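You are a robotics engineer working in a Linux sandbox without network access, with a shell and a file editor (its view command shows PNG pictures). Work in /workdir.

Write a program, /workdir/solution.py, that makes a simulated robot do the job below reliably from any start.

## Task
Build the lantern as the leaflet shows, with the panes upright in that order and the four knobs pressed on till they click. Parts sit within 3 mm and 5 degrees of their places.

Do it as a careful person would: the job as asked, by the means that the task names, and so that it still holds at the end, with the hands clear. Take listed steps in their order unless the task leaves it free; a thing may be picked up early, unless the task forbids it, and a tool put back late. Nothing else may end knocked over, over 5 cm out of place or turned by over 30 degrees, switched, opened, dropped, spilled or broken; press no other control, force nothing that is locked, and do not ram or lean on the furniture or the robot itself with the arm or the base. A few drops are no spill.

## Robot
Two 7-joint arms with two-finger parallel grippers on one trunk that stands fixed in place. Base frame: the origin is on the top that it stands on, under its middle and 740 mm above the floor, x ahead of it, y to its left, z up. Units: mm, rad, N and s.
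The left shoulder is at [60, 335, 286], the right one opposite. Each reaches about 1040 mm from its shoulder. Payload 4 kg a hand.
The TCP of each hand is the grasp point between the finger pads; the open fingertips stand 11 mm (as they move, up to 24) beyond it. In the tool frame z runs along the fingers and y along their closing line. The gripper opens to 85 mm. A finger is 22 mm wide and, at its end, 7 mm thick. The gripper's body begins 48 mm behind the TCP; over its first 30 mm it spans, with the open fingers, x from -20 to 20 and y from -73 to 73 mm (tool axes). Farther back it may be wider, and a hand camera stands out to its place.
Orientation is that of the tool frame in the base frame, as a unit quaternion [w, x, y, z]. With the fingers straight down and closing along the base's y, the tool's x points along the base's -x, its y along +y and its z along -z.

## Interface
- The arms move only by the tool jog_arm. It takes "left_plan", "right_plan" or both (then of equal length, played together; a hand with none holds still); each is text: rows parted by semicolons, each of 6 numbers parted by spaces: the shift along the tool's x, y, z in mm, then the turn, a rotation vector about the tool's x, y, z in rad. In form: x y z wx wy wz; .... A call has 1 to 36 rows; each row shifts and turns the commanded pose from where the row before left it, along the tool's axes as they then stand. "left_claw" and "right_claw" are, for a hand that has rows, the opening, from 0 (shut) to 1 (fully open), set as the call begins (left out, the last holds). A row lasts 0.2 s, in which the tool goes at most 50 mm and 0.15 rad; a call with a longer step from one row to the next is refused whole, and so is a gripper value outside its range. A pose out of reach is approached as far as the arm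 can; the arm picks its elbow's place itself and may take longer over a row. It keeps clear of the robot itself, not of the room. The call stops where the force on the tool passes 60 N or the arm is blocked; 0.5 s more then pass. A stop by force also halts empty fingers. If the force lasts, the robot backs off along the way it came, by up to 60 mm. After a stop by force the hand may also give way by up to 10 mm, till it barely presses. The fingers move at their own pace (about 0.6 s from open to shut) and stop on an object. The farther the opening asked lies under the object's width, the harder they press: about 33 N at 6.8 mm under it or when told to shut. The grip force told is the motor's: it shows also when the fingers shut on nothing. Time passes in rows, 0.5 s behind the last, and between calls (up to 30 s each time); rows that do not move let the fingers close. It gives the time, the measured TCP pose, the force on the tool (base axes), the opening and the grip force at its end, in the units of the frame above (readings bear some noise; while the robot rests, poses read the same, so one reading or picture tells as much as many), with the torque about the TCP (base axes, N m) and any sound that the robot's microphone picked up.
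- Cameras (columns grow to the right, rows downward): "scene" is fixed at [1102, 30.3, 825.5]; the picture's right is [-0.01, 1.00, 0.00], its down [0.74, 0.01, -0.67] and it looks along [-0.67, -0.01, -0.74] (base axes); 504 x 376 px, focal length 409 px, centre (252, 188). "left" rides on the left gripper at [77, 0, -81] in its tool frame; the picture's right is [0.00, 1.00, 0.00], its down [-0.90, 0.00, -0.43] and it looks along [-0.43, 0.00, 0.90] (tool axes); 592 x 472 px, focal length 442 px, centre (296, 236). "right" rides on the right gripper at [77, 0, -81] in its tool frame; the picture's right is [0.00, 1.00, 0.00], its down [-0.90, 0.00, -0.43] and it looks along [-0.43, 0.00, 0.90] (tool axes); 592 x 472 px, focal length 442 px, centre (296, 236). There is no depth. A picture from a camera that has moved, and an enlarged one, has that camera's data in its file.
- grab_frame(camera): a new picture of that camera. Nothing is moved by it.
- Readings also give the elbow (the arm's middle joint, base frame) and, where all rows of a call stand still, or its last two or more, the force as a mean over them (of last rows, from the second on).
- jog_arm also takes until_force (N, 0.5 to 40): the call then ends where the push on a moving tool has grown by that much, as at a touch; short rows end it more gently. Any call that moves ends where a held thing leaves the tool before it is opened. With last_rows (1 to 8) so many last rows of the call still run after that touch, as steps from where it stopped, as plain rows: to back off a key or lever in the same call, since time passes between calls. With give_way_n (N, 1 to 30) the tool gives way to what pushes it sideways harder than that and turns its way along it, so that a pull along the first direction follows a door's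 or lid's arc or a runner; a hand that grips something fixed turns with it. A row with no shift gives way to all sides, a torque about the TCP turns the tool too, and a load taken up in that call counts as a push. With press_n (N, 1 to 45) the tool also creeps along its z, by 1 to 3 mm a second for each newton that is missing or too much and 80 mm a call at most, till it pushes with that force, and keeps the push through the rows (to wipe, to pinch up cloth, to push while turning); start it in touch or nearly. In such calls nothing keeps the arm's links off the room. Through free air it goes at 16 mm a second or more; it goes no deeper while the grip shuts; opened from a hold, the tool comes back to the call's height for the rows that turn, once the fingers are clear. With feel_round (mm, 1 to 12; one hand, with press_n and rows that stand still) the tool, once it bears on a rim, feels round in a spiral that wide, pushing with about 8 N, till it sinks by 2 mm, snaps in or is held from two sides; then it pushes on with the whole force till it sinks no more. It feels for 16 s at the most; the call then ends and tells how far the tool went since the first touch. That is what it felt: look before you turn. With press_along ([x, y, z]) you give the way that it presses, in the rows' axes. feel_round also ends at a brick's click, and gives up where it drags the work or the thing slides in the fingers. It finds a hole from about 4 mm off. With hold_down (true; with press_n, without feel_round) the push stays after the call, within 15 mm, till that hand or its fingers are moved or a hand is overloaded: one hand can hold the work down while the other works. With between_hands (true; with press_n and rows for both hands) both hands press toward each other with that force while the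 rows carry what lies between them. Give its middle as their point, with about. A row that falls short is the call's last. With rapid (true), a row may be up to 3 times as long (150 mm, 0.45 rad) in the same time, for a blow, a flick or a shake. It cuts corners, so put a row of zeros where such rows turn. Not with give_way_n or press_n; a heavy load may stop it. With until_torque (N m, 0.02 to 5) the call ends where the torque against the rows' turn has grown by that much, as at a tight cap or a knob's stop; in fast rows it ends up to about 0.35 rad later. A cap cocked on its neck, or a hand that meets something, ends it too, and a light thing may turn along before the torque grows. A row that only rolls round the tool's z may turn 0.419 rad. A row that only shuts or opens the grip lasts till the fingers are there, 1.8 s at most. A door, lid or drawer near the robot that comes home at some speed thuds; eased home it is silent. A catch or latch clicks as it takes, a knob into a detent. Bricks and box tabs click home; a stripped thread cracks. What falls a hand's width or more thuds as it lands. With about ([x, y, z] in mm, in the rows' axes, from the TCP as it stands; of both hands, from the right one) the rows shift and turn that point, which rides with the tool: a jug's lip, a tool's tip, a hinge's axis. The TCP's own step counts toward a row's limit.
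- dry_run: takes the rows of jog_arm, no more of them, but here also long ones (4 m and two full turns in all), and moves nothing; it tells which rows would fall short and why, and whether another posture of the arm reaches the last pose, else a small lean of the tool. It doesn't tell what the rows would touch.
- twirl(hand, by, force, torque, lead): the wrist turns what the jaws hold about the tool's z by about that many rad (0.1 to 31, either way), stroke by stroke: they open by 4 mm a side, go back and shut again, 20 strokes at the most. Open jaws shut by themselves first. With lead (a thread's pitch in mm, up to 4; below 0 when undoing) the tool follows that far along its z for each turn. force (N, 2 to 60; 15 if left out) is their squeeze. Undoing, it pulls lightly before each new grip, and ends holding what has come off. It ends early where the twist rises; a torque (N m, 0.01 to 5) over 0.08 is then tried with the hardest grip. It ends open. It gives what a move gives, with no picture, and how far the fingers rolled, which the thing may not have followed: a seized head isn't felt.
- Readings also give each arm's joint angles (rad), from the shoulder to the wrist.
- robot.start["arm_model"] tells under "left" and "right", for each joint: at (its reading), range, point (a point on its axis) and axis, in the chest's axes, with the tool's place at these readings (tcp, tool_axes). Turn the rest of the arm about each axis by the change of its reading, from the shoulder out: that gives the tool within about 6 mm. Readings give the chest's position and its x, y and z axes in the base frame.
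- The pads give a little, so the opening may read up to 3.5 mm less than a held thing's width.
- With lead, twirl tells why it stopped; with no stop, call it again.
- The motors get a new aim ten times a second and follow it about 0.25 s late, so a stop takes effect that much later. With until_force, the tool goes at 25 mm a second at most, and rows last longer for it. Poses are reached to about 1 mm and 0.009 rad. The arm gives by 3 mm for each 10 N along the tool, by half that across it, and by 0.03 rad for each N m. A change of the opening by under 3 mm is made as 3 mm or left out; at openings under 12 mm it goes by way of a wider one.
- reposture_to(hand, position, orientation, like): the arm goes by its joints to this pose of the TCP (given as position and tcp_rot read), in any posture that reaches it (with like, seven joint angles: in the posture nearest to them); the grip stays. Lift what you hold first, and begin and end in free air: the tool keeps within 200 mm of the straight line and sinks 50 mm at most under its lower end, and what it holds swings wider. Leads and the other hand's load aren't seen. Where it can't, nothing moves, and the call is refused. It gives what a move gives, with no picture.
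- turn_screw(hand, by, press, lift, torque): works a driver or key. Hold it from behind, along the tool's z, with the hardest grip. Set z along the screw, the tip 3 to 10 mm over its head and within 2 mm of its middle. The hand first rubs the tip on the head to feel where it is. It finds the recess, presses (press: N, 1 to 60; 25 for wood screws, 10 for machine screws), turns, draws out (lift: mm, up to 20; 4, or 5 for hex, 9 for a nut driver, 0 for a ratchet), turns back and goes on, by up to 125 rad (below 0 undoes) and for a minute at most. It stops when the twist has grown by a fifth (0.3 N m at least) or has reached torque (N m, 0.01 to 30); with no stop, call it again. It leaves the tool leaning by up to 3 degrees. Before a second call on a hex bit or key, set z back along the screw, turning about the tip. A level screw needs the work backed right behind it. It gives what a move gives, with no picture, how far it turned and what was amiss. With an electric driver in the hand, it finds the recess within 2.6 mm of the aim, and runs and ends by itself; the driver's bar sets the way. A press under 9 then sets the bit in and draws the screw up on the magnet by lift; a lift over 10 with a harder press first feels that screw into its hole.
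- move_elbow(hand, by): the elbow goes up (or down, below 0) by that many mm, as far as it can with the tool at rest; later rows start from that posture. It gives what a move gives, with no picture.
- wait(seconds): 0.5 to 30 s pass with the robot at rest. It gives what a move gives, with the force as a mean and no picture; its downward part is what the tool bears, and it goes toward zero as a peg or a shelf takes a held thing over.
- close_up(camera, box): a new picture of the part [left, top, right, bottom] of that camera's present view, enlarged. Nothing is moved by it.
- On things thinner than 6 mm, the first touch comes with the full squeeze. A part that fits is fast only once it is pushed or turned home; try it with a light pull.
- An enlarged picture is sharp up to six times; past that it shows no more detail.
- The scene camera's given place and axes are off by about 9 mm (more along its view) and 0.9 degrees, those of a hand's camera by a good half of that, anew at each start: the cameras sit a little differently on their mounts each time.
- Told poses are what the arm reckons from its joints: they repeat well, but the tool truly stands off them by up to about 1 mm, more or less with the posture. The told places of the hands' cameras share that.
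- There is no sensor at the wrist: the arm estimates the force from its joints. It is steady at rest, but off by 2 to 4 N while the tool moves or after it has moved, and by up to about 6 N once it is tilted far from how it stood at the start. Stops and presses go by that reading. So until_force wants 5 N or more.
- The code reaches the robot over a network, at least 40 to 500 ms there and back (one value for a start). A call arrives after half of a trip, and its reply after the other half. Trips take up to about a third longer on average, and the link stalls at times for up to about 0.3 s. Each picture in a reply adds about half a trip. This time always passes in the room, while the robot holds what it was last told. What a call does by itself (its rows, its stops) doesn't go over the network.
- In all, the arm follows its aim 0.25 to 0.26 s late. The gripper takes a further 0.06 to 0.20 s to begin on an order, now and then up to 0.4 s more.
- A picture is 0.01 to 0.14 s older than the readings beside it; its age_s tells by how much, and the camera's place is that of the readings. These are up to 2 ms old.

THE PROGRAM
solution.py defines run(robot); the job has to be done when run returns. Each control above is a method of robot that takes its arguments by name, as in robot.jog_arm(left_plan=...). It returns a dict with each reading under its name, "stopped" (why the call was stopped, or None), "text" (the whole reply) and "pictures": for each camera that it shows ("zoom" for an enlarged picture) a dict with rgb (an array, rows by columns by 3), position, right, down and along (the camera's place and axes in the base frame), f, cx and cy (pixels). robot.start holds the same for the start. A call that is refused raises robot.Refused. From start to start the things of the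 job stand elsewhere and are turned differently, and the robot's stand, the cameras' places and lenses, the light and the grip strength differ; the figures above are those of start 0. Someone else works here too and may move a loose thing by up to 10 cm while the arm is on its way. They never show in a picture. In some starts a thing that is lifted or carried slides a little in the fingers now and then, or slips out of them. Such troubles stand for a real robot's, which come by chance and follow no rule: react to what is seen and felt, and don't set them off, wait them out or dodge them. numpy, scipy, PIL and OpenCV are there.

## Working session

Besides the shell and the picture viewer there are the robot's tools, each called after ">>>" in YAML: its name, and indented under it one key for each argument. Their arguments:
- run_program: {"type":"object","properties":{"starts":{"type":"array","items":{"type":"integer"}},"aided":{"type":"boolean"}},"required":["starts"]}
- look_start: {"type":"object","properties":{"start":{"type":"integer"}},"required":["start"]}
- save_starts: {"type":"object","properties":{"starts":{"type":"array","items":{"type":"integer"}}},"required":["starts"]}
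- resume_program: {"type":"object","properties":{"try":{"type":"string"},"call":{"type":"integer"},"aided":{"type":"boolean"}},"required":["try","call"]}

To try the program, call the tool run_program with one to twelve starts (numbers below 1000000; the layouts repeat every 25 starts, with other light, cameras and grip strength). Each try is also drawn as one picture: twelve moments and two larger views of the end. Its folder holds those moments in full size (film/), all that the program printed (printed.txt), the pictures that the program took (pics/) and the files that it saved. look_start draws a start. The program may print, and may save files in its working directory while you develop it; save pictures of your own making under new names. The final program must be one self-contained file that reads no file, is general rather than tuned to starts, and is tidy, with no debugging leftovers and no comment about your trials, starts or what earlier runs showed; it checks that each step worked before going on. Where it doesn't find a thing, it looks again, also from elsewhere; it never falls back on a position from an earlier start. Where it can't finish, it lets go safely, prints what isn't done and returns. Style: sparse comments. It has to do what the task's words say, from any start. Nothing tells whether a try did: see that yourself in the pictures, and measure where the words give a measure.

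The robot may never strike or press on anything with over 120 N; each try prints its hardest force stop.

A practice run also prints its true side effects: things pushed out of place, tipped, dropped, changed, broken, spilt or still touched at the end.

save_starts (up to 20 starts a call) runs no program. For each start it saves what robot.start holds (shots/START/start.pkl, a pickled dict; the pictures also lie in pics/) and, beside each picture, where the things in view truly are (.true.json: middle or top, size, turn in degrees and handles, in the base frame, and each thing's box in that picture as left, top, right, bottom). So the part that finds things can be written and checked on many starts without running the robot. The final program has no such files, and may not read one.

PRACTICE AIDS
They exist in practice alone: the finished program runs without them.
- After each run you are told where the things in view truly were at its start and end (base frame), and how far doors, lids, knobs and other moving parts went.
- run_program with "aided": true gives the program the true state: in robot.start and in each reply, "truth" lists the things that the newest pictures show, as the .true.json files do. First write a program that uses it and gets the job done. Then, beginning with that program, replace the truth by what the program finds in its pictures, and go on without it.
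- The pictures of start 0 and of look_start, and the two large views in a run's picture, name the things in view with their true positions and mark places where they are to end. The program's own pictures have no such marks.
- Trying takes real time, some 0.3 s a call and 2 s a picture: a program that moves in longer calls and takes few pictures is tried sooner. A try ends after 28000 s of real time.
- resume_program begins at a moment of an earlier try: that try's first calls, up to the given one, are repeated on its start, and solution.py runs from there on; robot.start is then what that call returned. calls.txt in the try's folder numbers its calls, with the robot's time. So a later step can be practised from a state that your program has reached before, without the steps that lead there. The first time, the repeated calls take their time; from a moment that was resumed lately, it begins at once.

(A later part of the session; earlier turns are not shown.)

```bash
cd /workdir && cat src/c_vision.py src/d_arm.py
```

```text
# ---------------------------------------------------------------- seeing

# Hue (degrees) and saturation: no, full, full and no membership; then the least brightness.
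COLOURS = {
    'brown': ((-5, 10, 28, 33), (0.06, 0.14, 1, 2), 0.0),
    'tan': ((22, 27, 40, 46), (0.24, 0.34, 1, 2), 0.1),
    'gold': ((33, 39, 62, 80), (0.3, 0.45, 1, 2), 0.12),
    'paper': ((-190, -180, 180, 190), (-1, 0, 0.13, 0.22), 0.6),
    'white': ((-190, -180, 180, 190), (-1, 0, 0.13, 0.22), 0.72),
    'mat': ((140, 155, 190, 200), (0.12, 0.2, 1, 2), 0.12),
    'pink': ((295, 310, 348, 358), (0.1, 0.2, 1, 2), 0.2),
    'yellow': ((40, 45, 62, 70), (0.3, 0.45, 1, 2), 0.25),
    'green': ((85, 100, 138, 150), (0.15, 0.25, 1, 2), 0.18),
    'blue': ((192, 200, 225, 240), (0.25, 0.4, 1, 2), 0.25),
}


class Camera:
    def __init__(self, robot, name):
        self.robot, self.name = robot, name
        self.mount = Pose()  # where it truly sits, relative to its told place
        self.sight = View(robot.start['pictures'][name], self)

    def shoot(self, points=None, border=12.0):
        """A picture, enlarged to the points and a border (mm) round them if any are given."""
        sight = self.sight
        if points is not None:
            pixels = sight.project(points)
            pad = border * sight.f / norm(points.mean(0) - sight.pose.p)
            low, high = (pixels.min(0) - pad).clip(0, sight.size), (pixels.max(0) + pad).clip(0, sight.size)
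            zoom = min(5.0, *(sight.size / np.maximum(high - low, 1)))
            if zoom > 1.15:
                half = sight.size / zoom / 2
                middle = np.clip((low + high) / 2, half, sight.size - half)
                reply = self.robot.close_up(camera=self.name, box=[int(v) for v in np.r_[middle - half, middle + half]])
                return View(reply['pictures']['zoom'], self)
        return View(self.robot.grab_frame(camera=self.name)['pictures'][self.name], self)


class View:
    def __init__(self, picture, camera):
        self.rgb, self.camera, self.f = np.asarray(picture['rgb']), camera, picture['f']
        u, _, vt = np.linalg.svd(np.c_[picture['right'], picture['down'], picture['along']])
        self.told = Pose(picture['position'], u @ vt)
        self.middle = np.array([picture['cx'], picture['cy']]) - 0.5
        self.size = np.array(self.rgb.shape[1::-1])
        self.blockers = []
        self.maps = {}

    pose = property(lambda self: self.told @ self.camera.mount)

    def without(self, solids):
        view = copy.copy(self)
        view.blockers, view.maps = self.blockers + solids, {}
        return view

    def project(self, points):
        q = self.pose.local(points)
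        return self.middle + self.f * q[..., :2] / np.maximum(q[..., 2:], 1.0)

    def rays(self, pixels):
        return np.c_[(pixels - self.middle) / self.f, np.ones(len(pixels))] @ self.pose.R.T

    def shows(self, points, border=2):
        pixels = self.project(points)
        return ((pixels > border) & (pixels < self.size - 1 - border)).all(-1)

    def layer(self, name):
        """The picture in Lab or HSV, its unblocked part, its lines (as doubled angles) or the membership of a colour."""
        if name in self.maps:
            return self.maps[name]
        if name == 'lab':
            out = cv2.cvtColor(self.rgb.astype(np.float32) / 255, cv2.COLOR_RGB2Lab) * np.float32([1, 1.3, 1.3])
        elif name == 'light':
            out = self.layer('lab')[..., 0]
        elif name == 'hsv':
            out = cv2.cvtColor(cv2.GaussianBlur(self.rgb.astype(np.float32) / 255, (0, 0), 0.8), cv2.COLOR_RGB2HSV)
        elif name == 'open':
            rows, columns = np.mgrid[2:self.size[1]:4, 2:self.size[0]:4]
            far = self.pose.p + 3000 * self.rays(np.c_[columns.ravel(), rows.ravel()])
            free = ndimage.minimum_filter(~hidden(far, self.pose.p, self.blockers).reshape(rows.shape), 3)
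            out = cv2.resize(free.astype(np.float32), tuple(map(int, self.size)), interpolation=cv2.INTER_NEAREST)
        elif name == 'lines':
            lab = cv2.GaussianBlur(self.layer('lab'), (0, 0), 0.7)
            slope = ((np.gradient(lab, axis=0) - 1j * np.gradient(lab, axis=1)) ** 2).sum(2)
            out = ndimage.gaussian_filter(slope / (abs(slope) + 25) * self.layer('open'), 1.8)
        elif name == 'board':
            out = self.layer('open') - self.layer('mat')
        elif name == 'stained':
            out = np.max([self.layer(shape.colour) for shape in PANES], axis=0)
        else:
            hues, saturations, dark = COLOURS[name]
            h, s, v = cv2.split(self.layer('hsv'))
            h = (h - np.mean(hues) + 180) % 360 - 180 + np.mean(hues)
            out = (np.interp(h, hues, (0, 1, 1, 0)) * np.interp(s, saturations, (0, 1, 1, 0))
                   * np.interp(v, (dark - 0.08, dark + 0.08), (0, 1))).astype(np.float32) * self.layer('open')
        self.maps[name] = out
        return out

    def sample(self, points, *names):
        pixels = np.rint(self.project(points)).astype(int)
        shown = ((pixels >= 0) & (pixels < self.size)).all(-1)
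        pixels[~shown] = 0
        return [self.layer(name)[pixels[..., 1], pixels[..., 0]] * shown for name in names]

    def probe(self, edges, reach):
        """Looks across each edge for steps in colour: their offsets (mm), their strengths and the way across."""
        pose = self.pose
        points = edges[:, :3]
        across = unit(np.cross(edges[:, 3:], points - pose.p))
        pixels = self.project(points)
        along = unit(self.project(points + 0.1 * edges[:, 3:]) - pixels)
        normal = along[:, ::-1] * (1, -1)
        scale = ((self.project(points + 0.1 * across) - pixels) * normal).sum(1) / 0.1
        span = np.ceil(min(reach * np.median(abs(scale)), 70)) + 4
        steps = np.arange(-span, span + 0.1, 0.5)
        strip = 0
        for side in (-1, 0, 1):
            grid = ((pixels + side * along)[:, None] + steps[:, None] * normal[:, None]).astype(np.float32)
            strip = strip + cv2.remap(self.layer('lab'), grid, None, cv2.INTER_LINEAR, borderMode=cv2.BORDER_REPLICATE)
        slope = norm(ndimage.gaussian_filter1d(strip / 3, 1.8, axis=1, order=1), axis=2) * 2
        before, here, after = slope[:, :-2], slope[:, 1:-1], slope[:, 2:]
        peaks = here * ((here >= before) & (here > after))
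        best = np.argsort(-peaks, axis=1)[:, :5]
        fine = steps[1:-1] + 0.25 * (after - before) / np.maximum(2 * here - before - after, 1e-6)
        height = np.take_along_axis(peaks, best, 1)
        nearby = np.take_along_axis(ndimage.maximum_filter1d(here, 21, axis=1), best, 1)
        strength = height ** 2 / (height ** 2 + 1.5 ** 2) * height / (nearby + 1e-6)
        offsets = np.take_along_axis(fine, best, 1).clip(-span, span) / scale[:, None]
        return offsets, strength, across, 1 / abs(scale)


def visible(things, view, others=()):
    eye = view.pose.p
    edges = np.vstack([moved(t.shape.outline(t.pose.local(eye)), t.pose) for t in things])
    edges = edges[view.shows(edges[:, :3]) & (norm(np.cross(edges[:, 3:], unit(edges[:, :3] - eye)), axis=1) > 0.1)]
    return edges[~hidden(edges[:, :3], eye, solids_of(things) + list(others) + view.blockers)]


def agree(slopes, offsets, strengths, pixel, reach, tries):
    """The small move (in units of doubt) that lays most model edges on picture edges, and the share that it lays there."""
    def support(moves, width):
        miss = (offsets - (moves @ slopes.T)[..., None]) / np.hypot(width, 0.7 * pixel)[:, None]
        return strengths * np.exp(-0.5 * miss.astype(np.float32) ** 2)

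    def merit(moves, width):
        return support(moves, width).max(2).mean(1) - 0.004 * (moves ** 2).sum(1)

    count = slopes.shape[1]
    moves = np.vstack([np.zeros(count), rng.normal(0, 0.8, (tries, count))])
    moves = moves[np.r_[0, np.argsort(-merit(moves, reach / 7))[:min(tries, 8)]]]
    for width in np.geomspace(max(reach / 4, 0.25), 0.15, 8):
        weights = support(moves, width)
        wanted = offsets[np.arange(len(offsets)), weights.argmax(2)]
        weights = weights.max(2) / (width ** 2 + 0.5 * pixel ** 2) / 8
        normal = np.einsum('mn,ni,nj->mij', weights, slopes, slopes) + np.eye(count)
        moves = np.linalg.solve(normal, ((weights * wanted) @ slopes)[..., None])[..., 0]
    best = moves[merit(moves, 0.2).argmax()]
    return best, float(support(best[None], 0.3).max(2).mean())


def fit(things, views, twists, reach, others=(), pivot=None):
    """Moves the things as one until their edges lie on those in the views. Gives the share of edges that match."""
    share = 0.0
    for part, tries in ((1, 300), (0.4, 0)):
        centre = things[0].centre if pivot is None else pivot
        rows = []
        for view in views:
            edges = visible(things, view, others)
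            if len(edges):
                edges = edges[np.linspace(0, len(edges) - 1, min(len(edges), 1200 // len(views))).astype(int)]
                offsets, strengths, across, pixel = view.probe(edges, reach * part)
                rows.append((np.c_[across, np.cross(edges[:, :3] - centre, across)] @ twists.T, offsets, strengths, pixel))
        if sum(len(row[0]) for row in rows) < 12:
            return 0.0
        move, share = agree(*map(np.concatenate, zip(*rows)), reach * part, tries)
        displace(things, Pose(centre).twisted(move @ twists) @ Pose(-centre))
    return share


def level(shift, yaw, lift=0.3):
    return freedom([X * shift, Y * shift, Z * lift], [Z * yaw * DEG])


def loose(shift, angle):
    return freedom(np.eye(3) * shift, np.eye(3) * angle * DEG)


def coverage(points, colour, views):
    """How much of each set of points has the colour, over the views that show it."""
    hits = seen = 0
    for view in views:
        member, shown = view.sample(points, colour, 'open')
        hits, seen = hits + member.sum(-1), seen + shown.sum(-1)
    return hits / np.maximum(seen, 0.7 * points.shape[-2] * min(len(views), 2))


def likeness(shape, places, turns, views, count):
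    """How well the colours and lines of the views speak for the shape in each of the poses."""
    def placed(points):
        return places[:, None] + points[:count] @ turns.transpose(0, 2, 1)

    marks = sum(weight * coverage(placed(points), colour, views) for (colour, weight), points in shape.cues.items())
    edges = shape.edges[::len(shape.edges) // count + 1]
    points, ahead = placed(edges[:, :3]), placed(edges[:, :3] + edges[:, 3:])
    for view in views:
        way = unit(view.project(ahead) - view.project(points)) @ (1, -1j)
        marks += (view.sample(points, 'lines')[0] * way ** 2).real.mean(1) * 1.5 / len(views)
    return marks


def propose(shape, views, rests, allowed, keep, tumble=0.0):
    """Poses in which the shape, resting in one of the given ways, fills a patch of its colour; the likeliest first."""
    def spun(turns, angles):
        return Rotation.from_rotvec(angles).as_matrix() @ turns

    core, n = shape.inside.mean(0), 40000
    places, turns = [np.zeros((0, 3))], [np.zeros((0, 3, 3))]
    for view in views:
        pixels = np.argwhere(view.layer(shape.colour) > 0.5)[:, ::-1]
        if len(pixels):
            rays = view.rays(rng.choice(pixels, n))
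            which = rng.integers(len(rests), size=n)
            R = spun(np.array([r.R for r in rests])[which], np.outer(rng.uniform(-np.pi, np.pi, n), Z))
            arms = np.einsum('nij,nj->ni', R, rng.choice(shape.inside, n))
            drop = np.array([r.p[2] for r in rests])[which] + arms[:, 2] - view.pose.p[2]
            p = view.pose.p + rays * (drop / np.minimum(rays[:, 2], -0.05))[:, None] - arms
            good = np.flatnonzero(allowed(p + R @ core))[:12000 // len(views)]
            places.append(p[good])
            turns.append(R[good])
    places, turns = np.concatenate(places), np.concatenate(turns)
    if not len(places):
        return []
    order = np.argsort(-likeness(shape, places, turns, views, 50))
    cells = np.floor(np.c_[(places + turns @ core)[:, :2] / max(0.4 * shape.radius, 25), turns[:, :2, 0], turns[:, 2, 2] + 0.5])
    best = order[np.sort(np.unique(cells[order], axis=0, return_index=True)[1])[:20 + 12 * keep]]
    places, turns = places[best], turns[best]
    for size in np.geomspace(0.3, 0.015, 14):
        noise = rng.normal(0, size, (len(places), 16, 6)) * np.linspace(0, 1, 16)[:, None]
        noise = noise.reshape(-1, 6) * (1, 1, tumble / 8, tumble, tumble, 1.5 + tumble)
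        p, R = places.repeat(16, 0), turns.repeat(16, 0)
        Rs = spun(R, noise[:, 3:])
        ps = p + (R - Rs) @ core + noise[:, :3] * shape.radius * 0.6
        marks = likeness(shape, ps, Rs, views, 120).reshape(-1, 16)
        best = 16 * np.arange(len(places)) + marks.argmax(1)
        places, turns = ps[best], Rs[best]
    found = []
    for k in np.argsort(-marks.max(1)):
        pose = Pose(places[k], turns[k])
        if marks[k].max() > 0.1 and all(norm(pose @ core - other.pose @ core) > 17 for other in found):
            found.append(Thing(shape, pose))
    return found[:keep]


def filled(thing, views, others=()):
    """The share of the thing's unhidden body that has its colour."""
    hits = seen = 0
    for view in views:
        points = thing.pose @ thing.shape.inside
        member, shown = view.sample(points[~hidden(points, view.pose.p, others)], thing.shape.colour, 'open')
        hits, seen = hits + member.sum(), seen + shown.sum()
    return hits / max(seen, 20)


def grooved(post, views, others):
    """How well dark stripes on the post's faces, and their lack, agree with where its grooves should be."""
    strips = np.array([[(8.1, y, z) for z in range(8, 96, 4)] for y in (0, -4.8, 4.8)])
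    total = 0.0
    for view, (quarter, sign) in itertools.product(views, zip(QUARTERS, (1, 1, -1, -1))):
        face = post.pose @ quarter
        light, shown = view.sample(face @ strips, 'light', 'open')
        clear = shown.all(0) & ~hidden(face @ strips[0], view.pose.p, others)
        if between(face.x, view.pose.p - post.centre) < 81 * DEG and clear.sum() > 6:
            darker = np.median(1 - light[0, clear] / (light[1:, clear].min(0) + 1))
            total += sign * np.clip(darker - 0.13, -0.08, 0.08)
    return total


def calibrate(camera, things, views, others=()):
    """Finds the camera's mount from views of things that stood still. Gives the mismatch (mm) of each view."""
    first = things[0].pose
    seen = []
    for view in views:
        trial = copies(things)
        fit(trial, [view], level(6, 2, 4), 14, others)
        fit(trial, [view], loose(2, 0.5), 4, others)
        share = fit(trial, [view], loose(1, 0.5), 2, others)
        edges = visible(trial, view, others)[:, :3]
        if share > 0.4:
            seen.append((view, trial[0].pose.local(edges), view.project(edges)))
    if len(seen) < 4:
        return None

    def misses(x):
        camera.mount = Pose().twisted(x[:6])
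        pose = first.twisted(np.r_[x[6:8], -first.p[2], 0, 0, x[8]])
< truncated lines 299-316 >
... share > 0.3:
        view.camera.mount = view.told.inv() @ things[0].pose @ trial[0].pose.inv() @ eye
    return share > 0.3


# ---------------------------------------------------------------- the arms

HAND_DOWN = np.diag([1.0, -1.0, -1.0])
LENS = Pose((77, 0, -81.25), turn((-0.349, -0.349, 1.5426)))
FULL_OPEN, STANDOFF = 85.0, 50.0
PALM = [rod(46, -330, -72), box((40, -16, -122), (102, 16, -72)), box((30, -48, -170), (72, 48, -140))]


def fingertip(width):
    """How far the fingertips stand beyond the TCP at this opening."""
    return min(24.0, np.sqrt(57 ** 2 - (width / 2 - 5) ** 2) - 32)


def linkage(width):
    """The joints of one finger as (y, z): inner and outer pivot, elbow, outer and inner end."""
    link = np.array([width / 2 - 5, np.sqrt(57 ** 2 - (width / 2 - 5) ** 2)])
    inner, outer = np.array([12.7, -77]), np.array([30.6, -83.5])
    return inner, outer, outer + 31.8 * heading(bearing(link) - 56 * DEG)[:2], outer + link + (0, 0.1), inner + link


@lru_cache
def finger_points(width):
    tip = fingertip(width)
    pads = [(x, y, tip - z) for x in np.linspace(-11, 11, 7) for y in (0, 3.5, 7) for z in (0, 4, 9, 16, 24, 34)]
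    backs = [(x, 14, tip - z) for x in (-7, 0, 7) for z in (10, 17, 25, 34)]
    side = np.array(pads + backs) + (0, width / 2, 0)
    return np.vstack([side, side * (1, -1, 1)])


@lru_cache
def hand_balls(width):
    """The hand behind its fingertips, as rows of a centre and a radius."""
    inner, outer, elbow, knuckle, root = linkage(width)
    heel = np.array([width / 2 + 8, fingertip(width) - 40])
    links = ((inner, root, 12), (outer, elbow, 6), (elbow, knuckle, 6), (knuckle, heel, 6))
    side = [(s * x, *p, 8) for a, b, x in links for p in np.linspace(a, b, 6) for s in (-1, 1)]
    side += [(0, 16, -80, 22), (0, 6, -110, 38), (-46, 8, -108, 18), (-46, 8, -128, 18), (54, 32, -155, 17), (54, 11, -155, 17)]
    middle = [(82, 0, -93, 22), (55, 0, -110, 13)] + [(0, 0, z, 49) for z in range(-150, -320, -32)]
    return np.vstack([side, np.array(side) * (1, -1, 1, 1), middle])


def finger_solids(width):
    tip, half = fingertip(width), width / 2
    parts = (((-12, half - 0.7, tip - 39), (12, half + 8, tip + 1)), ((-9, half, tip - 45), (9, half + 17, tip)),
             ((-21, half - 1, -80), (21, half + 38, tip - 35)))
    return [box(np.multiply(a, (1, s, 1)), np.multiply(b, (1, s, 1))) for a, b in parts for s in (-1, 1)]


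def dots(points, radius=0.0):
    return np.c_[points, np.full(len(points), radius)]


def gaps(points, solids, within=80.0):
    """How far each point is from the table and the solids; exact up to within."""
    out = points[:, 2].copy()
    low, high = points.min(0), points.max(0)
    for solid in solids:
        if norm(solid.pose.p - solid.pose.p.clip(low, high)) < norm(solid.half) + within:
            out = np.minimum(out, solid.distance(points))
    return out


def clearance(balls, poses, solids):
    points = np.vstack([pose @ balls[:, :3] for pose in poses])
    return (gaps(points, solids).reshape(len(poses), -1) - balls[:, 3]).min(1)


class Chain:
    """One arm's kinematics."""

    def __init__(self, model, chest):
        self.zero, self.limits = np.array(model['at']), np.array(model['range']).T
        self.points = chest @ model['point']
        self.axes = unit(np.array(model['axis']) @ chest.R.T)
        self.tool = chest @ Pose(model['tcp'], np.array(model['tool_axes']).T)
        self.sense = np.sign(self.axes[0, 2])
        self.foot = flat(self.points[0])
        self.shoulder = self.foot + Z * self.points[1, 2]

    def forward(self, q):
        R, p = np.eye(3), np.zeros(3)
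        points, axes = np.empty((7, 3)), np.empty((7, 3))
        for k, angle in enumerate(q - self.zero):
            points[k], axes[k] = R @ self.points[k] + p, R @ self.axes[k]
            R = turn(axes[k] * angle) @ R
            p = points[k] - R @ self.points[k]
        return Pose(p, R) @ self.tool, points, axes

    def solve(self, q, goal):
        """The nearest joint angles that reach the goal, or None."""
        low, high = self.limits[0] + 0.03, self.limits[1] - 0.03
        for _ in range(25):
            tool, points, axes = self.forward(q)
            miss = np.r_[(goal.p - tool.p) / 300, rotvec(goal.R @ tool.R.T)]
            if norm(miss) < 0.002:
                return q
            slopes = np.r_[np.cross(axes, tool.p - points).T / 300, axes.T]
            for _ in range(2):
                step = slopes.T @ np.linalg.solve(slopes @ slopes.T + 1e-4 * np.eye(6), miss)
                slopes = slopes * ~(((q <= low) & (step < 0)) | ((q >= high) & (step > 0)))
            q = np.clip(q + step * min(1, 0.3 / max(abs(step).max(), 1e-9)), low, high)
        return None

    def polar(self, pose):
        """Distance and bearing from the arm's foot, height, the tool's lean (two parts) and its spin."""
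        out = pose.p - self.foot
        R = turn(-Z * bearing(out)) @ pose.R
        lean = swing(-Z, R[:, 2])
        return np.r_[norm(out[:2]), bearing(out), out[2], rotvec(lean)[:2], bearing(lean.T @ R[:, 0])]

    def from_polar(self, c):
        R = turn(Z * c[1]) @ turn((c[3], c[4], 0)) @ turn(Z * c[5]) @ HAND_DOWN
        return Pose(self.foot + c[0] * heading(c[1]) + Z * c[2], R)

    def stretch(self, pose):
        return norm(pose.p - 310 * pose.z - self.shoulder)

    def posture(self, pose):
        """Joint angles with the elbow up that reach the pose with some room to spare, or None."""
        wrist = pose.p - 310 * pose.z - self.shoulder
        d, upper, lower = norm(wrist), 421, 314
        if not 250 < d < 725:
            return None
        elbow = np.arccos((d * d - upper ** 2 - lower ** 2) / (2 * upper * lower))
        shoulder = between(wrist, Z) - np.arcsin(lower * np.sin(elbow) / d)
        spin = wrap(bearing(swing(pose.z, -Z) @ pose.x) - bearing(wrist))
        bend = np.pi - shoulder - elbow - np.arcsin(pose.z @ heading(bearing(wrist)))
        seed = np.array([self.sense * bearing(wrist), shoulder, 0, elbow, 0, bend, self.sense * spin])
        q = self.solve(seed.clip(*self.limits), pose)
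        return q if q is not None and abs(q - seed).max() < 1.3 else None

    def balls(self, q):
        points = self.forward(q)[1]
        return dots(np.vstack([np.linspace(points[2], points[3], 5), np.linspace(points[3], points[5], 7)]), 52)


class Arm:
    def __init__(self, robot, name):
        start = robot.start
        self.robot, self.name, self.camera = robot, name, Camera(robot, name)
        self.chain = Chain(start['arm_model'][name], Pose(start['chest position'], np.array(start['chest axes']).T))
        self.offsets = [(self.camera.sight.told @ LENS.inv()).p - start[name + '_position']]
        self.load = self.grip = None  # the thing held, and its pose in the tool's frame
        self.dropped = None
        self.calibrated = False
        self.clicks = 0  # catches heard to take, less those heard to let go
        self.drifts = [np.zeros(3)]  # how far the tool lately stood off its aim
        self.read(start)
        self.aim = self.tool

    def read(self, reply):
        """Takes over a reply's readings, with the tool's place in the same terms as its camera's."""
        w, x, y, z = reply[self.name + '_tcp_rot']
        self.reply = reply
        self.told = np.array(reply[self.name + '_position'])
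        self.place(Pose(self.told + np.median(self.offsets[-9:], axis=0), Rotation.from_quat([x, y, z, w]).as_matrix()))
        self.width = reply[self.name + '_width']
        self.joints = np.array(reply[self.name + '_joint angles'])
        heard = ' '.join(text for text in reply.get('text', '').splitlines() if text.startswith('heard'))
        self.clicks += heard.count('snap') + heard.count('click') - heard.count('pop')

    def place(self, tool):
        self.tool = tool
        if self.load:
            self.load.pose = tool @ self.grip

    def plan_text(self, poses):
        steps = [a.inv() @ b for a, b in zip([self.aim] + poses, poses)]
        return '; '.join(' '.join(f'{v:.6f}' for v in np.r_[s.p, Rotation.from_matrix(s.R).as_rotvec()]) for s in steps)

    def jog(self, poses, width=None, **options):
        """Sends the tool through the poses, one a row. Gives why it was stopped, or None."""
        start, stopped = self.aim, None
        if width is not None:
            options[self.name + '_claw'] = float(np.clip(width / FULL_OPEN, 0, 1))
        while poses and not stopped:
            rows, poses = poses[:36], poses[36:]
            self.read(self.robot.jog_arm(**{self.name + '_plan': self.plan_text(rows)}, **options))
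            stopped = self.reply['stopped']
            self.aim = min([self.aim] + rows, key=lambda row: apart(row, self.tool)) if stopped else rows[-1]
        self.track(start, stopped or 'press_n' in options)
        if self.load and self.width < 1.2:
            self.dropped, self.load = self.load, None
            raise Trouble(f'the {self.dropped.shape.name} slipped out of the fingers')
        return stopped

    def track(self, start, forced):
        """Keeps the reckoned aim in step with the robot's own."""
        if forced or norm(start.p - self.aim.p) > 45 or twist_between(start, self.aim) > 0.02:
            share = 1 if twist_between(self.aim, self.tool) > 0.025 else 0 if forced else 0.25
            self.aim = Pose(self.tool.p, self.aim.toward(self.tool, share).R)
            self.drifts = []
        self.drifts.append(self.tool.p - self.aim.p)

    def aiming(self, goal):
        """The aim that brings the tool to a goal close by."""
        return Pose(goal.p - np.mean(self.drifts[-4:], axis=0), goal.R @ self.tool.R.T @ self.aim.R)

    def hold(self, thing, grip):
        self.load, self.grip = thing, grip
        self.place(self.tool)

    def release(self, width):
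        self.load = None
        self.set_width(width)

    def way(self, goal, step, start=None):
        start = start or self.aim
        count = int(max(norm(goal.p - start.p) / step, norm(rotvec(goal.R @ start.R.T)) / min(0.14, step / 100))) + 1
        return [start.toward(goal, (k + 1) / count) for k in range(count)]

    def glide(self, goal, step=15.0, rest=1, **options):
        return self.jog(self.way(goal, step) + [goal] * rest, **options)

    def set_width(self, width):
        self.jog([self.aim] * 4, width)

    def allows(self, poses):
        poses = [poses[k] for k in np.unique(np.linspace(len(poses) - 1, 0, min(len(poses), 36)).astype(int))]
        try:
            return 'fall short' not in self.robot.dry_run(**{self.name + '_plan': self.plan_text(poses)})['text']
        except self.robot.Refused:
            return False

    def bulk(self, width=None):
        width = self.width if width is None else width
        parts = [hand_balls(width), dots(finger_points(width)[::5], 3)]
        if self.load:
            parts.append(dots(self.grip @ np.vstack([self.load.shape.corners, self.load.shape.inside[:60]]), 1))
        return np.vstack(parts)

    def routes(self, goal):
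        """Ways to the goal that swing round the arm's foot, low ones first."""
        a, b = self.chain.polar(self.aim), self.chain.polar(goal)
        wound = self.chain.sense * self.joints[6]
        a[5] = wound + wrap(a[5] - wound)
        spins = sorted((s for s in b[5] + np.array([0, -2, 2]) * np.pi if abs(s) < 3.9), key=lambda s: abs(s - a[5]) + 2 * abs(s))
        for height in (None, 0, 30, 60, 100, 150, 210, 280):
            for spin, steep in itertools.product(spins, (0,) if height is None else (0, 0.2)):
                end = np.r_[b[:5], spin]
                stops = [a, end]
                if height is not None:
                    stops[1:1] = [a + steep * (end - a), end - steep * (end - a)]
                    stops[1][2] = stops[2][2] = max(a[2], b[2]) + height
                path = []
                for c, d in zip(stops, stops[1:]):
                    change = d - c
                    length = norm(change[:3] * (1, max(c[0], d[0]), 1))
                    angle = np.hypot(change[1] + change[5], norm(change[3:5]))
                    for s in np.linspace(c, d, int(max(length / 32, angle / 0.13)) + 2)[1:]:
                        path += self.way(self.chain.from_polar(s), 45, path[-1] if path else None)
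                yield path

    def follows(self, path, solids):
        q = self.joints
        for pose in path:
            q = self.chain.solve(q, pose)
            if q is None or clearance(self.chain.balls(q), [Pose()], solids)[0] < 10:
                return False
        return True

    def travel(self, goal, solids, width=None, margin=25.0):
        """Goes to the goal by a way that keeps clear of the solids."""
        bulk = self.bulk() if width is None else np.vstack([self.bulk(), self.bulk(width)])
        ends = clearance(bulk, [self.aim, goal], solids)
        refusals = 0
        for path in self.routes(goal):
            dense = [a.toward(b, s) for a, b in zip([self.aim] + path, path) for s in (0.5, 1)]
            away = np.array([[norm(pose.p - end.p) for end in (self.aim, goal)] for pose in dense])
            needed = np.minimum(margin, (ends - 1.5 + 0.12 * np.maximum(away - 30, 0)).min(1))
            if refusals < 4 and (clearance(bulk, dense, solids) > needed).all() and self.follows(path, solids):
                if self.allows(path):
                    eased = [dense[0]] + path[:-1] + [dense[-2], goal, goal]
                    stopped = self.jog(eased, width)
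                    if stopped or apart(self.tool, goal) > 12:
                        raise Trouble(f'the {self.name} arm did not arrive ({stopped})')
                    return True
                refusals += 1
        return False

    def reposture(self, goal):
        x, y, z, w = Rotation.from_matrix(goal.R).as_quat()
        self.read(self.robot.reposture_to(hand=self.name, position=goal.p.tolist(), orientation=[w, x, y, z],
                                          like=self.chain.posture(goal).tolist()))
        self.aim = self.tool

    def solids(self, tool=None):
        """The arm as it stands, or as it would stand with its tool there."""
        joints = self.chain.posture(tool) if tool else self.joints
        links = [ball(radius, centre) for *centre, radius in self.chain.balls(joints)]
        return [s.at(tool or self.tool) for s in finger_solids(self.width) + PALM] + links

    def sight(self, tool):
        """The view that the camera would have with the tool there; it holds no fresh picture."""
        self.camera.sight.told = tool @ LENS
        return self.camera.sight

    def look(self, points=None, border=12.0):
        self.sight(self.tool)
        view = self.camera.shoot(points, border)
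        self.place(view.told @ LENS.inv())
        self.offsets.append(self.tool.p - self.told)
        view.blockers = [s.at(self.tool).grown(0 if self.calibrated else 6) for s in finger_solids(self.width)]
        return view
```

```bash
cd /workdir && cat src/e_bench.py src/f_plan.py
```

```text
# ---------------------------------------------------------------- finding things

def rests(shape):
    """The ways in which a loose part may lie on the mat or on a board."""
    turns = [turn(X * lean * DEG) for lean in ((0,) if shape is FRAME else (0, 0, 45, 90, 90, 140))]
    return [Pose(Z * (floor - (shape.hull @ R[2]).min()), R) for R in turns for floor in (0, 9, 16)]


def look_alikes(shape):
    """The poses, in its own frame, for which a part is easily mistaken."""
    if shape is POST:
        turns = [q.R @ turn(X * flip) for q in QUARTERS for flip in (0, np.pi)]
    elif shape is KNOB:
        turns = [swing(Z, np.array(axis)) for axis in itertools.product((0, 1, -1), repeat=3) if any(axis)]
    elif shape.name == 'lantern':
        turns = [q.R for q in QUARTERS]
    else:
        turns = [np.eye(3)] + [turn(X * np.pi)] * (shape is TEALIGHT)
    core = Z * shape.inside[:, 2].mean()
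    return [Pose(core - R @ core, R) for R in turns]


def headroom(thing, others):
    """How far the thing floats over what could bear it, or below 0 how far it is sunk in; a tenon doesn't count."""
    hull = thing.shape.hull
    return gaps(thing.pose @ hull[hull[:, 2] >= 0], others).min()


def likeliest(guesses, views, others):
    """Fits each guess to the views, the better ones again. Gives the best and the share of its edges that match."""
    def improve(guess, scale):
        twists, reach = (loose(2, 220 / guess.shape.radius), 5) if guess.shape in STEPS else (level(5, 2, 1), 12)
        share = fit([guess], views, twists * scale, reach * scale, others)
        unborne = np.clip(abs(headroom(guess, others)) - 3, 0, 8)
        grooves = grooved(guess, views, others) if guess.shape is POST else 0
        return share + 0.5 * filled(guess, views, others) + grooves - 0.03 * unborne, share, guess

    if not guesses:
        return None, 0.0
    for scale, keep in ((1, 8), (0.7, 4), (0.45, 2), (0.3, 1)):
        results = sorted((improve(guess, scale) for guess in guesses), key=lambda result: -result[0])[:keep]
        guesses = [guess for _, _, guess in results]
    return guesses[0], results[0][1]


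def identify(guesses, views, others):
    """As likeliest, but it also tries the poses that look like the best one."""
    best, share = likeliest(guesses, views, others)
    for _ in range(3):
        rivals = [Thing(best.shape, best.pose @ change) for change in look_alikes(best.shape)]
        for rival in rivals * (best.shape in (KNOB, TEALIGHT)):
            rival.pose = rival.pose.shifted(-Z * np.clip(headroom(rival, others), -10, 10))
        before = share
        best, share = likeliest([best] + rivals, views, others)
        if 0.6 < share < before + 0.04:
            break
    return best, share


class Bench:
    """What is known of the table, and the looking that keeps it true."""

    def __init__(self, robot):
        self.arms = [Arm(robot, 'right'), Arm(robot, 'left')]
        self.scene = Camera(robot, 'scene')
        self.things, self.built, self.boards = [], [], []
        self.unknown = 280.0  # how high things may stand that have not been found yet

    def trunk(self):
        return [rod(47, 0, 340, *arm.chain.foot[:2]) for arm in self.arms] + [rod(52, 0, 700)]

    def others(self, *things):
        return solids_of([t for t in self.things if t not in things])

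    def obstacles(self, *things):
        idle = [s for arm in self.arms if arm is not self.arm for s in arm.solids()]
        roof = [box((0, -700, -1), (1200, 700, self.unknown))]
        return self.others(self.arm.load, *things) + self.trunk() + idle + roof

    def overview(self, points=None, border=15.0):
        view = self.scene.shoot(points, border)
        view.blockers = [s for arm in self.arms for s in arm.solids()]
        return view

    def home(self, arm):
        return arm.chain.from_polar([330, 0.5 * np.sign(arm.chain.foot[1]), 420, 0, 0, 0])

    def unfold(self):
        for arm in self.arms:
            high = arm.chain.polar(arm.tool)
            high[0], high[2] = min(high[0], 520), 400
            arm.glide(arm.aim.shifted(Z * 30), 30, 0)
            arm.glide(arm.chain.from_polar(high), 40, 0)
        for arm in self.arms[::-1]:
            arm.reposture(self.home(arm))

    def go(self, goal, width=None, margin=25.0):
        if not self.arm.travel(goal, self.obstacles(), width, margin):
            raise Trouble(f'the {self.arm.name} arm found no free way')

    def use(self, arm):
        if arm is not self.arm:
            self.go(self.home(self.arm))
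            self.arm = arm
        if not arm.calibrated:
            self.calibrate()

    def turn_to(self, point):
        """Takes the right arm, unless the point is far from it and much nearer to the left one."""
        right, left = (norm(flat(point) - arm.chain.foot) for arm in self.arms)
        self.use(self.arms[int(right > max(left, 700) + 90)])

    def vantage(self, point, distance, spin=0, lean=0, aside=0.0):
        """The tool's pose from which its camera sees the point, a little aside of the picture's middle."""
        R = turn(Z * bearing(point - self.arm.chain.foot)) @ turn(Y * lean * DEG) @ turn(Z * spin * DEG) @ HAND_DOWN
        return Pose(point - R @ (LENS @ (distance * unit(np.array([aside, -0.12, 1])))), R)

    def can_stand(self, tool):
        arm = self.arm
        return clearance(arm.bulk(FULL_OPEN), [tool], self.obstacles())[0] > 25 and arm.chain.posture(tool) is not None

    def view_from(self, tools, points=None, border=25.0):
        """A picture from the first of the tool's poses that the arm can take, in a list; else an empty list."""
        for tool in itertools.islice(filter(self.can_stand, tools), 5):
            if self.arm.travel(tool, self.obstacles(), None if self.arm.load else FULL_OPEN):
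                return [self.arm.look(points, border)]
        return []

    def views_of(self, thing, count, border=25.0):
        """Pictures of the thing from different sides, with as little as possible in the way."""
        arm, views, centre = self.arm, [], thing.centre
        points = thing.pose @ thing.shape.inside[:30]
        near = [s for s in self.others(thing) + self.trunk() if s.distance(centre[None])[0] < 150]
        distance = 130 + 1.7 * (thing.shape.radius + border)
        choices = []
        for farther, *angles in itertools.product((1, 1.25, 1.6), (0, -50, 50, -100, 100, 180), (0, -20, 20, -40), (0, -0.36, 0.36)):
            tool = self.vantage(centre, distance * farther, *angles)
            sight = arm.sight(tool)
            covered = hidden(points, sight.pose.p, near + [s.at(tool) for s in finger_solids(FULL_OPEN)]).mean()
            edge_on = max(0, 1 - np.linalg.svd(np.cross(points - points.mean(0), unit(centre - sight.pose.p)))[1][1] / 50)
            choices.append((3 * farther + 6 * (covered + edge_on - sight.shows(thing.corners, 15).mean()), tool))

        def cost(choice):
            own, tool = choice
            alike = sum(max(0, 1 - between(tool @ LENS.p - centre, v.pose.p - centre) / (38 * DEG)) for v in views)
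            return own + 6 * alike + twist_between(tool, arm.aim) + 0.5 * between(tool.z, -Z) + norm(tool.p - arm.aim.p) / 1000

        for _ in range(count):
            views += self.view_from([tool for _, tool in sorted(choices, key=cost)], thing.corners, border)
        return views

    def vacant(self, points, *things):
        """Whether a thing not yet accounted for could have its middle at these points."""
        loose_things = self.others(*things, *self.boards) + self.trunk()
        return (gaps(points + Z * 0.1, loose_things, 5) > 1) & (points[:, 0] > -60) & (norm(points[:, :2], axis=1) < 1100)

    def inspect(self, thing, ways=None, border=25.0):
        """Looks closely where the thing is thought to be and settles its pose. Tells whether it is there."""
        shape, core = thing.shape, thing.pose @ thing.shape.inside.mean(0)
        self.views = views = self.views_of(thing, 3 if shape in (KNOB, POST) else 2, border)
        guesses = copies([thing]) + propose(shape, views, ways or rests(shape), keep=2, tumble=0 if ways else 1.5, allowed=lambda p: (
            norm(p - core, axis=1) < border + 0.5 * shape.radius) & self.vacant(p, thing))
        others = self.others(thing)
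        best, share = identify(guesses, views, others)
        if share < (0.25 if not self.arm.calibrated else 0.52 if shape is KNOB else 0.4) or filled(best, views, others) < 0.35:
            return False
        if shape in (TEALIGHT, KNOB) and best.lean < 7 * DEG:
            displace([best], Pose(best.centre, swing(best.pose.z, Z)) @ Pose(-best.centre))
        thing.pose = best.pose
        return True

    def glances(self, near):
        """Fresh pictures, first round the given places and then of the whole table."""
        for point in near:
            yield self.views_of(Thing(KNOB, Pose(flat(point) + Z * 16)), 2, 160)
        yield [self.overview()]
        for reach, angle in ((200, 0), (200, 70), (450, 55), (450, 25), (450, -5), (750, 5), (750, 25), (750, 45)):
            point = self.arm.chain.foot + reach * heading(-angle * DEG * np.sign(self.arm.chain.foot[1]))
            yield self.view_from(self.vantage(point, far, 0, lean) for far in (480, 580) for lean in (0, -20, -40))

    def sightings(self, shape, views, keep, ways=None):
        known = [s.grown(2) for s in self.others(*self.boards) + self.trunk()]
        return propose(shape, [v.without(known) for v in views], ways or rests(shape), self.vacant, keep)

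    def find(self, shape, views=(), near=(), ways=None):
        """Finds a thing of this shape that is not accounted for yet."""
        for pictures in itertools.chain([list(views)], self.glances(near)):
            for thing in self.sightings(shape, pictures, 2, ways):
                if self.inspect(thing, ways, 40):
                    self.things.append(thing)
                    return thing
        raise Trouble(f'no {shape.name} was found')

    def relocate(self):
        """Finds the lantern again after it was moved."""
        base, unknown = self.built[0], self.unknown
        shape = assembly('lantern', 'brown', copies(self.built, base.pose.inv()))
        self.things = [t for t in self.things if t not in self.built]
        self.unknown = max(unknown, shape.corners[:, 2].max())
        try:
            found = self.find(shape, [self.overview(base.corners, 150)], [base.centre], [Pose()])
            self.things.remove(found)
            displace(self.built, found.pose @ base.pose.inv())
        finally:
            self.things += self.built
            self.unknown = unknown

    def calibrate(self):
        """Measures the hand camera's mount on the lantern."""
        arm, base = self.arm, self.built[0]
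        corners = np.vstack([t.corners for t in self.built])
        middle, close = flat(base.centre) + Z * corners[:, 2].mean(), 235 + corners[:, 2].max()
        views = []
        for spin, aside, farther in ((0, -0.36, 120), (0, 0.36, 120), (110, 0, 0), (40, -0.2, 0), (-40, 0.2, 0), (-110, 0, 0)):
            ways = itertools.product((0, -15, -30, -45), (0, 50, 100, 150))
            views += self.view_from((self.vantage(middle, close + farther + more, spin, lean, aside) for lean, more in ways), corners)
        for _ in range(2):
            misses = calibrate(arm.camera, self.built, views, self.others(*self.built))
        if misses is None or len(misses) < 5 or misses.max() > 0.9:
            arm.camera.mount = Pose()
            self.relocate()
            raise Trouble(f'the {arm.name} camera could not be measured')
        arm.calibrated = True

    def add_rack(self, shape, picture):
        rack = self.find(shape, [picture], ways=[Pose()])
        rack.shape = POST_BOARD if shape is POST_RACK else PANE_BOARD
        self.boards.append(rack)
        return rack.pose

    def survey(self):
        self.things, self.built, self.boards, self.unknown = [], [], [], 280.0
        self.picture = picture = self.overview()
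        base = self.find(BASE, [picture], ways=[Pose()])
        self.built.append(base)
        align(picture, [base], 0, 1.2)
        views = [picture] + self.views
        guesses = [t for t in self.sightings(LEAFLET, views, 8, [LEAFLET_REST]) if flat(base.centre - t.centre) @ t.pose.z > 0]
        leaflet, share = likeliest(guesses, views, [])
        if share < 0.25:
            raise Trouble('no leaflet was found')
        self.things.append(leaflet)
        self.unknown = 125.0
        self.calibrate()
        fit([leaflet], self.views, level(4, 1), 10)
        align(picture, [base], 0, 0.4)

        pose = self.add_rack(PANE_RACK, picture)
        orders = [[Thing(shape, pose @ slot) for shape, slot in zip(PANES, slots)] for slots in itertools.permutations(SLOTS)]
        self.things += max(orders, key=lambda panes: sum(filled(t, self.views) for t in panes))
        self.things += self.sightings(FRAME, self.views + [picture], 1)
        pose = self.add_rack(POST_RACK, picture)
        self.things += [Thing(POST, pose @ hole) for hole in HOLES]
        align(picture, self.things, 4, 0.2)
        self.things += self.sightings(TEALIGHT, self.views + [picture], 1)
        self.things += self.sightings(KNOB, self.views, 4)
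        self.unknown = 0.0


# ---------------------------------------------------------------- planning a grasp

Grasp = namedtuple('Grasp', 'cost hand width tilt')  # hand: the tool in the part's frame; tilt is None if the hold is rough
Plan = namedtuple('Plan', 'cost arm grasp opening')


def pinches(point, across, down, width, depths, most_tilt, rough=False):
    """Ways to close along across on a point of the part, with the fingertips so deep beyond it."""
    for tilt in range(-most_tilt, most_tilt + 1, 15):
        along = turn(across * tilt * DEG) @ down
        R = np.c_[np.cross(across, along), across, along]
        for (rank, depth), aside in itertools.product(enumerate(depths), (0, -5.5, 5.5)):
            hand = Pose(point + R @ (aside, 0, depth - fingertip(width)), R)
            yield Grasp(0.5 * rank + 0.1 * abs(aside) + 10 * rough, hand, width, None if rough else abs(tilt))


def grasps(part):
    shape, down = part.shape, -Z @ part.pose.R
    compass = [heading(angle * DEG) for angle in range(0, 360, 15)]
    if shape is TEALIGHT:
        families = [(Z * 11, way, -Z, 37, (8, 5), 180) for way in compass]
    elif shape is KNOB:
        families = [(Z * 13, way, -Z, 19.4, (9, 6, 4), 180) for way in compass]
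        families += [(Z * 11, way @ part.pose.R, down, 23, (7, 4), 60, True) for way in compass]
    elif shape is POST:
        families = [(Z * height, way, -Z, 16, (18, 10, 6, 3.5), 90) for way in compass[::6] for height in (84, 60)]
    elif shape is FRAME:
        families = [(way * 44 + Z * 5, way * side, -Z, 24, (3.3, 1.8, 0.2, -1.3), 45) for way in compass[::6] for side in (-1, 1)]
    else:
        families = [(Z * 88, Y * side, -Z, 3, (20, 14, 8), 90) for side in (-1, 1)]
    return [grasp for family in families for grasp in pinches(*family)]


def effort(arm, tool):
    spin = arm.chain.polar(tool)[5]
    return ((between(tool.z, -Z) / (35 * DEG)) ** 2 + (spin / (140 * DEG)) ** 2 + (tool.y[2] / 0.4) ** 2
            + max(0, arm.chain.stretch(tool) - 685) / 15)


def room(arm, tool, openings, solids):
    """The least gap round the fingers as they come to the pose, or 0 where the hand or the arm can't go."""
    poses = [tool, tool.shifted(-20 * tool.z), tool.shifted(-STANDOFF * tool.z), tool.shifted(30 * Z)]
    gap = clearance(dots(np.vstack([finger_points(width) for width in openings])), poses, solids).min()
    if gap < 1.2 or clearance(np.vstack([hand_balls(width) for width in openings]), poses, solids).min() < 3:
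        return 0.0
    for pose in poses[::2]:
        q = arm.chain.posture(pose)
        if q is None or clearance(arm.chain.balls(q), [Pose()], solids)[0] < 15:
            return 0.0
    return gap


class Planner:
    """Chooses the arm, the grasp and the place for one part."""

    def __init__(self, part, solids, failures):
        self.part, self.failures = part, failures
        self.solids = solids  # for each arm, what it has to keep clear of
        self.known = {}

    def rough_cost(self, arm, tool):
        return effort(arm, tool) + sum(4 * max(0, 1 - apart(tool, failed) / 60) for failed in self.failures)

    def cramp(self, arm, tool, width):
        """The extra cost of a tight spot, and how far the fingers may open there."""
        key = (arm.name, *np.round(tool.p, 1), *np.round(tool.R.ravel(), 2))
            self.known[key] = np.inf, None
            for extra, spare in ((0, 14), (1.5, 7)):
                gap = room(arm, tool, (width, min(width + spare, FULL_OPEN)), self.solids[arm])
                if gap:
                    self.known[key] = extra + 0.3 * max(0, 3 - gap), min(width + spare, FULL_OPEN)
                    break

    def place(self, arm, grasp, places, bound=np.inf):
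        """The cheapest of the (cost, pose) places that the part can be brought to in this grasp: cost, pose, opening."""
        best = (bound, None, None)
        tools = [(cost, pose, pose @ grasp.hand) for cost, pose in places if cost < bound]
        options = [(cost + self.rough_cost(arm, tool), pose, tool) for cost, pose, tool in tools if tool.z[2] < -0.4]
        for cost, pose, tool in sorted(options, key=lambda option: option[0])[:40]:
            if cost >= best[0]:
                break
            extra, opening = self.cramp(arm, tool, grasp.width)
            if cost + extra < best[0]:
                best = (cost + extra, pose, opening)
        return best

    def grasp(self, arms, places_for):
        """The cheapest plan over the (cost, arm) choices."""
        tools = [(grasp, self.part.pose @ grasp.hand) for grasp in grasps(self.part)]
        options = [(cost + grasp.cost + self.rough_cost(arm, tool), arm, grasp, tool) for grasp, tool in tools
                   for cost, arm in arms if tool.z[2] < -0.4 and arm.chain.stretch(tool) < 725]
        best = Plan(np.inf, None, None, None)
        for cost, arm, grasp, tool in sorted(options, key=lambda option: option[0]):
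            if cost >= best.cost:
                break
            extra, opening = self.cramp(arm, tool, grasp.width)
            if cost + extra < best.cost and clearance(hand_balls(grasp.width), [tool], self.part.solids)[0] > 2:
                more, pose, _ = self.place(arm, grasp, places_for(arm, grasp), best.cost - cost - extra)
                if pose:
                    best = Plan(cost + extra + more, arm, grasp, opening)
        if best.arm is None:
            raise Trouble(f'the {self.part.shape.name} lies where no hand can take it')
        return best
```

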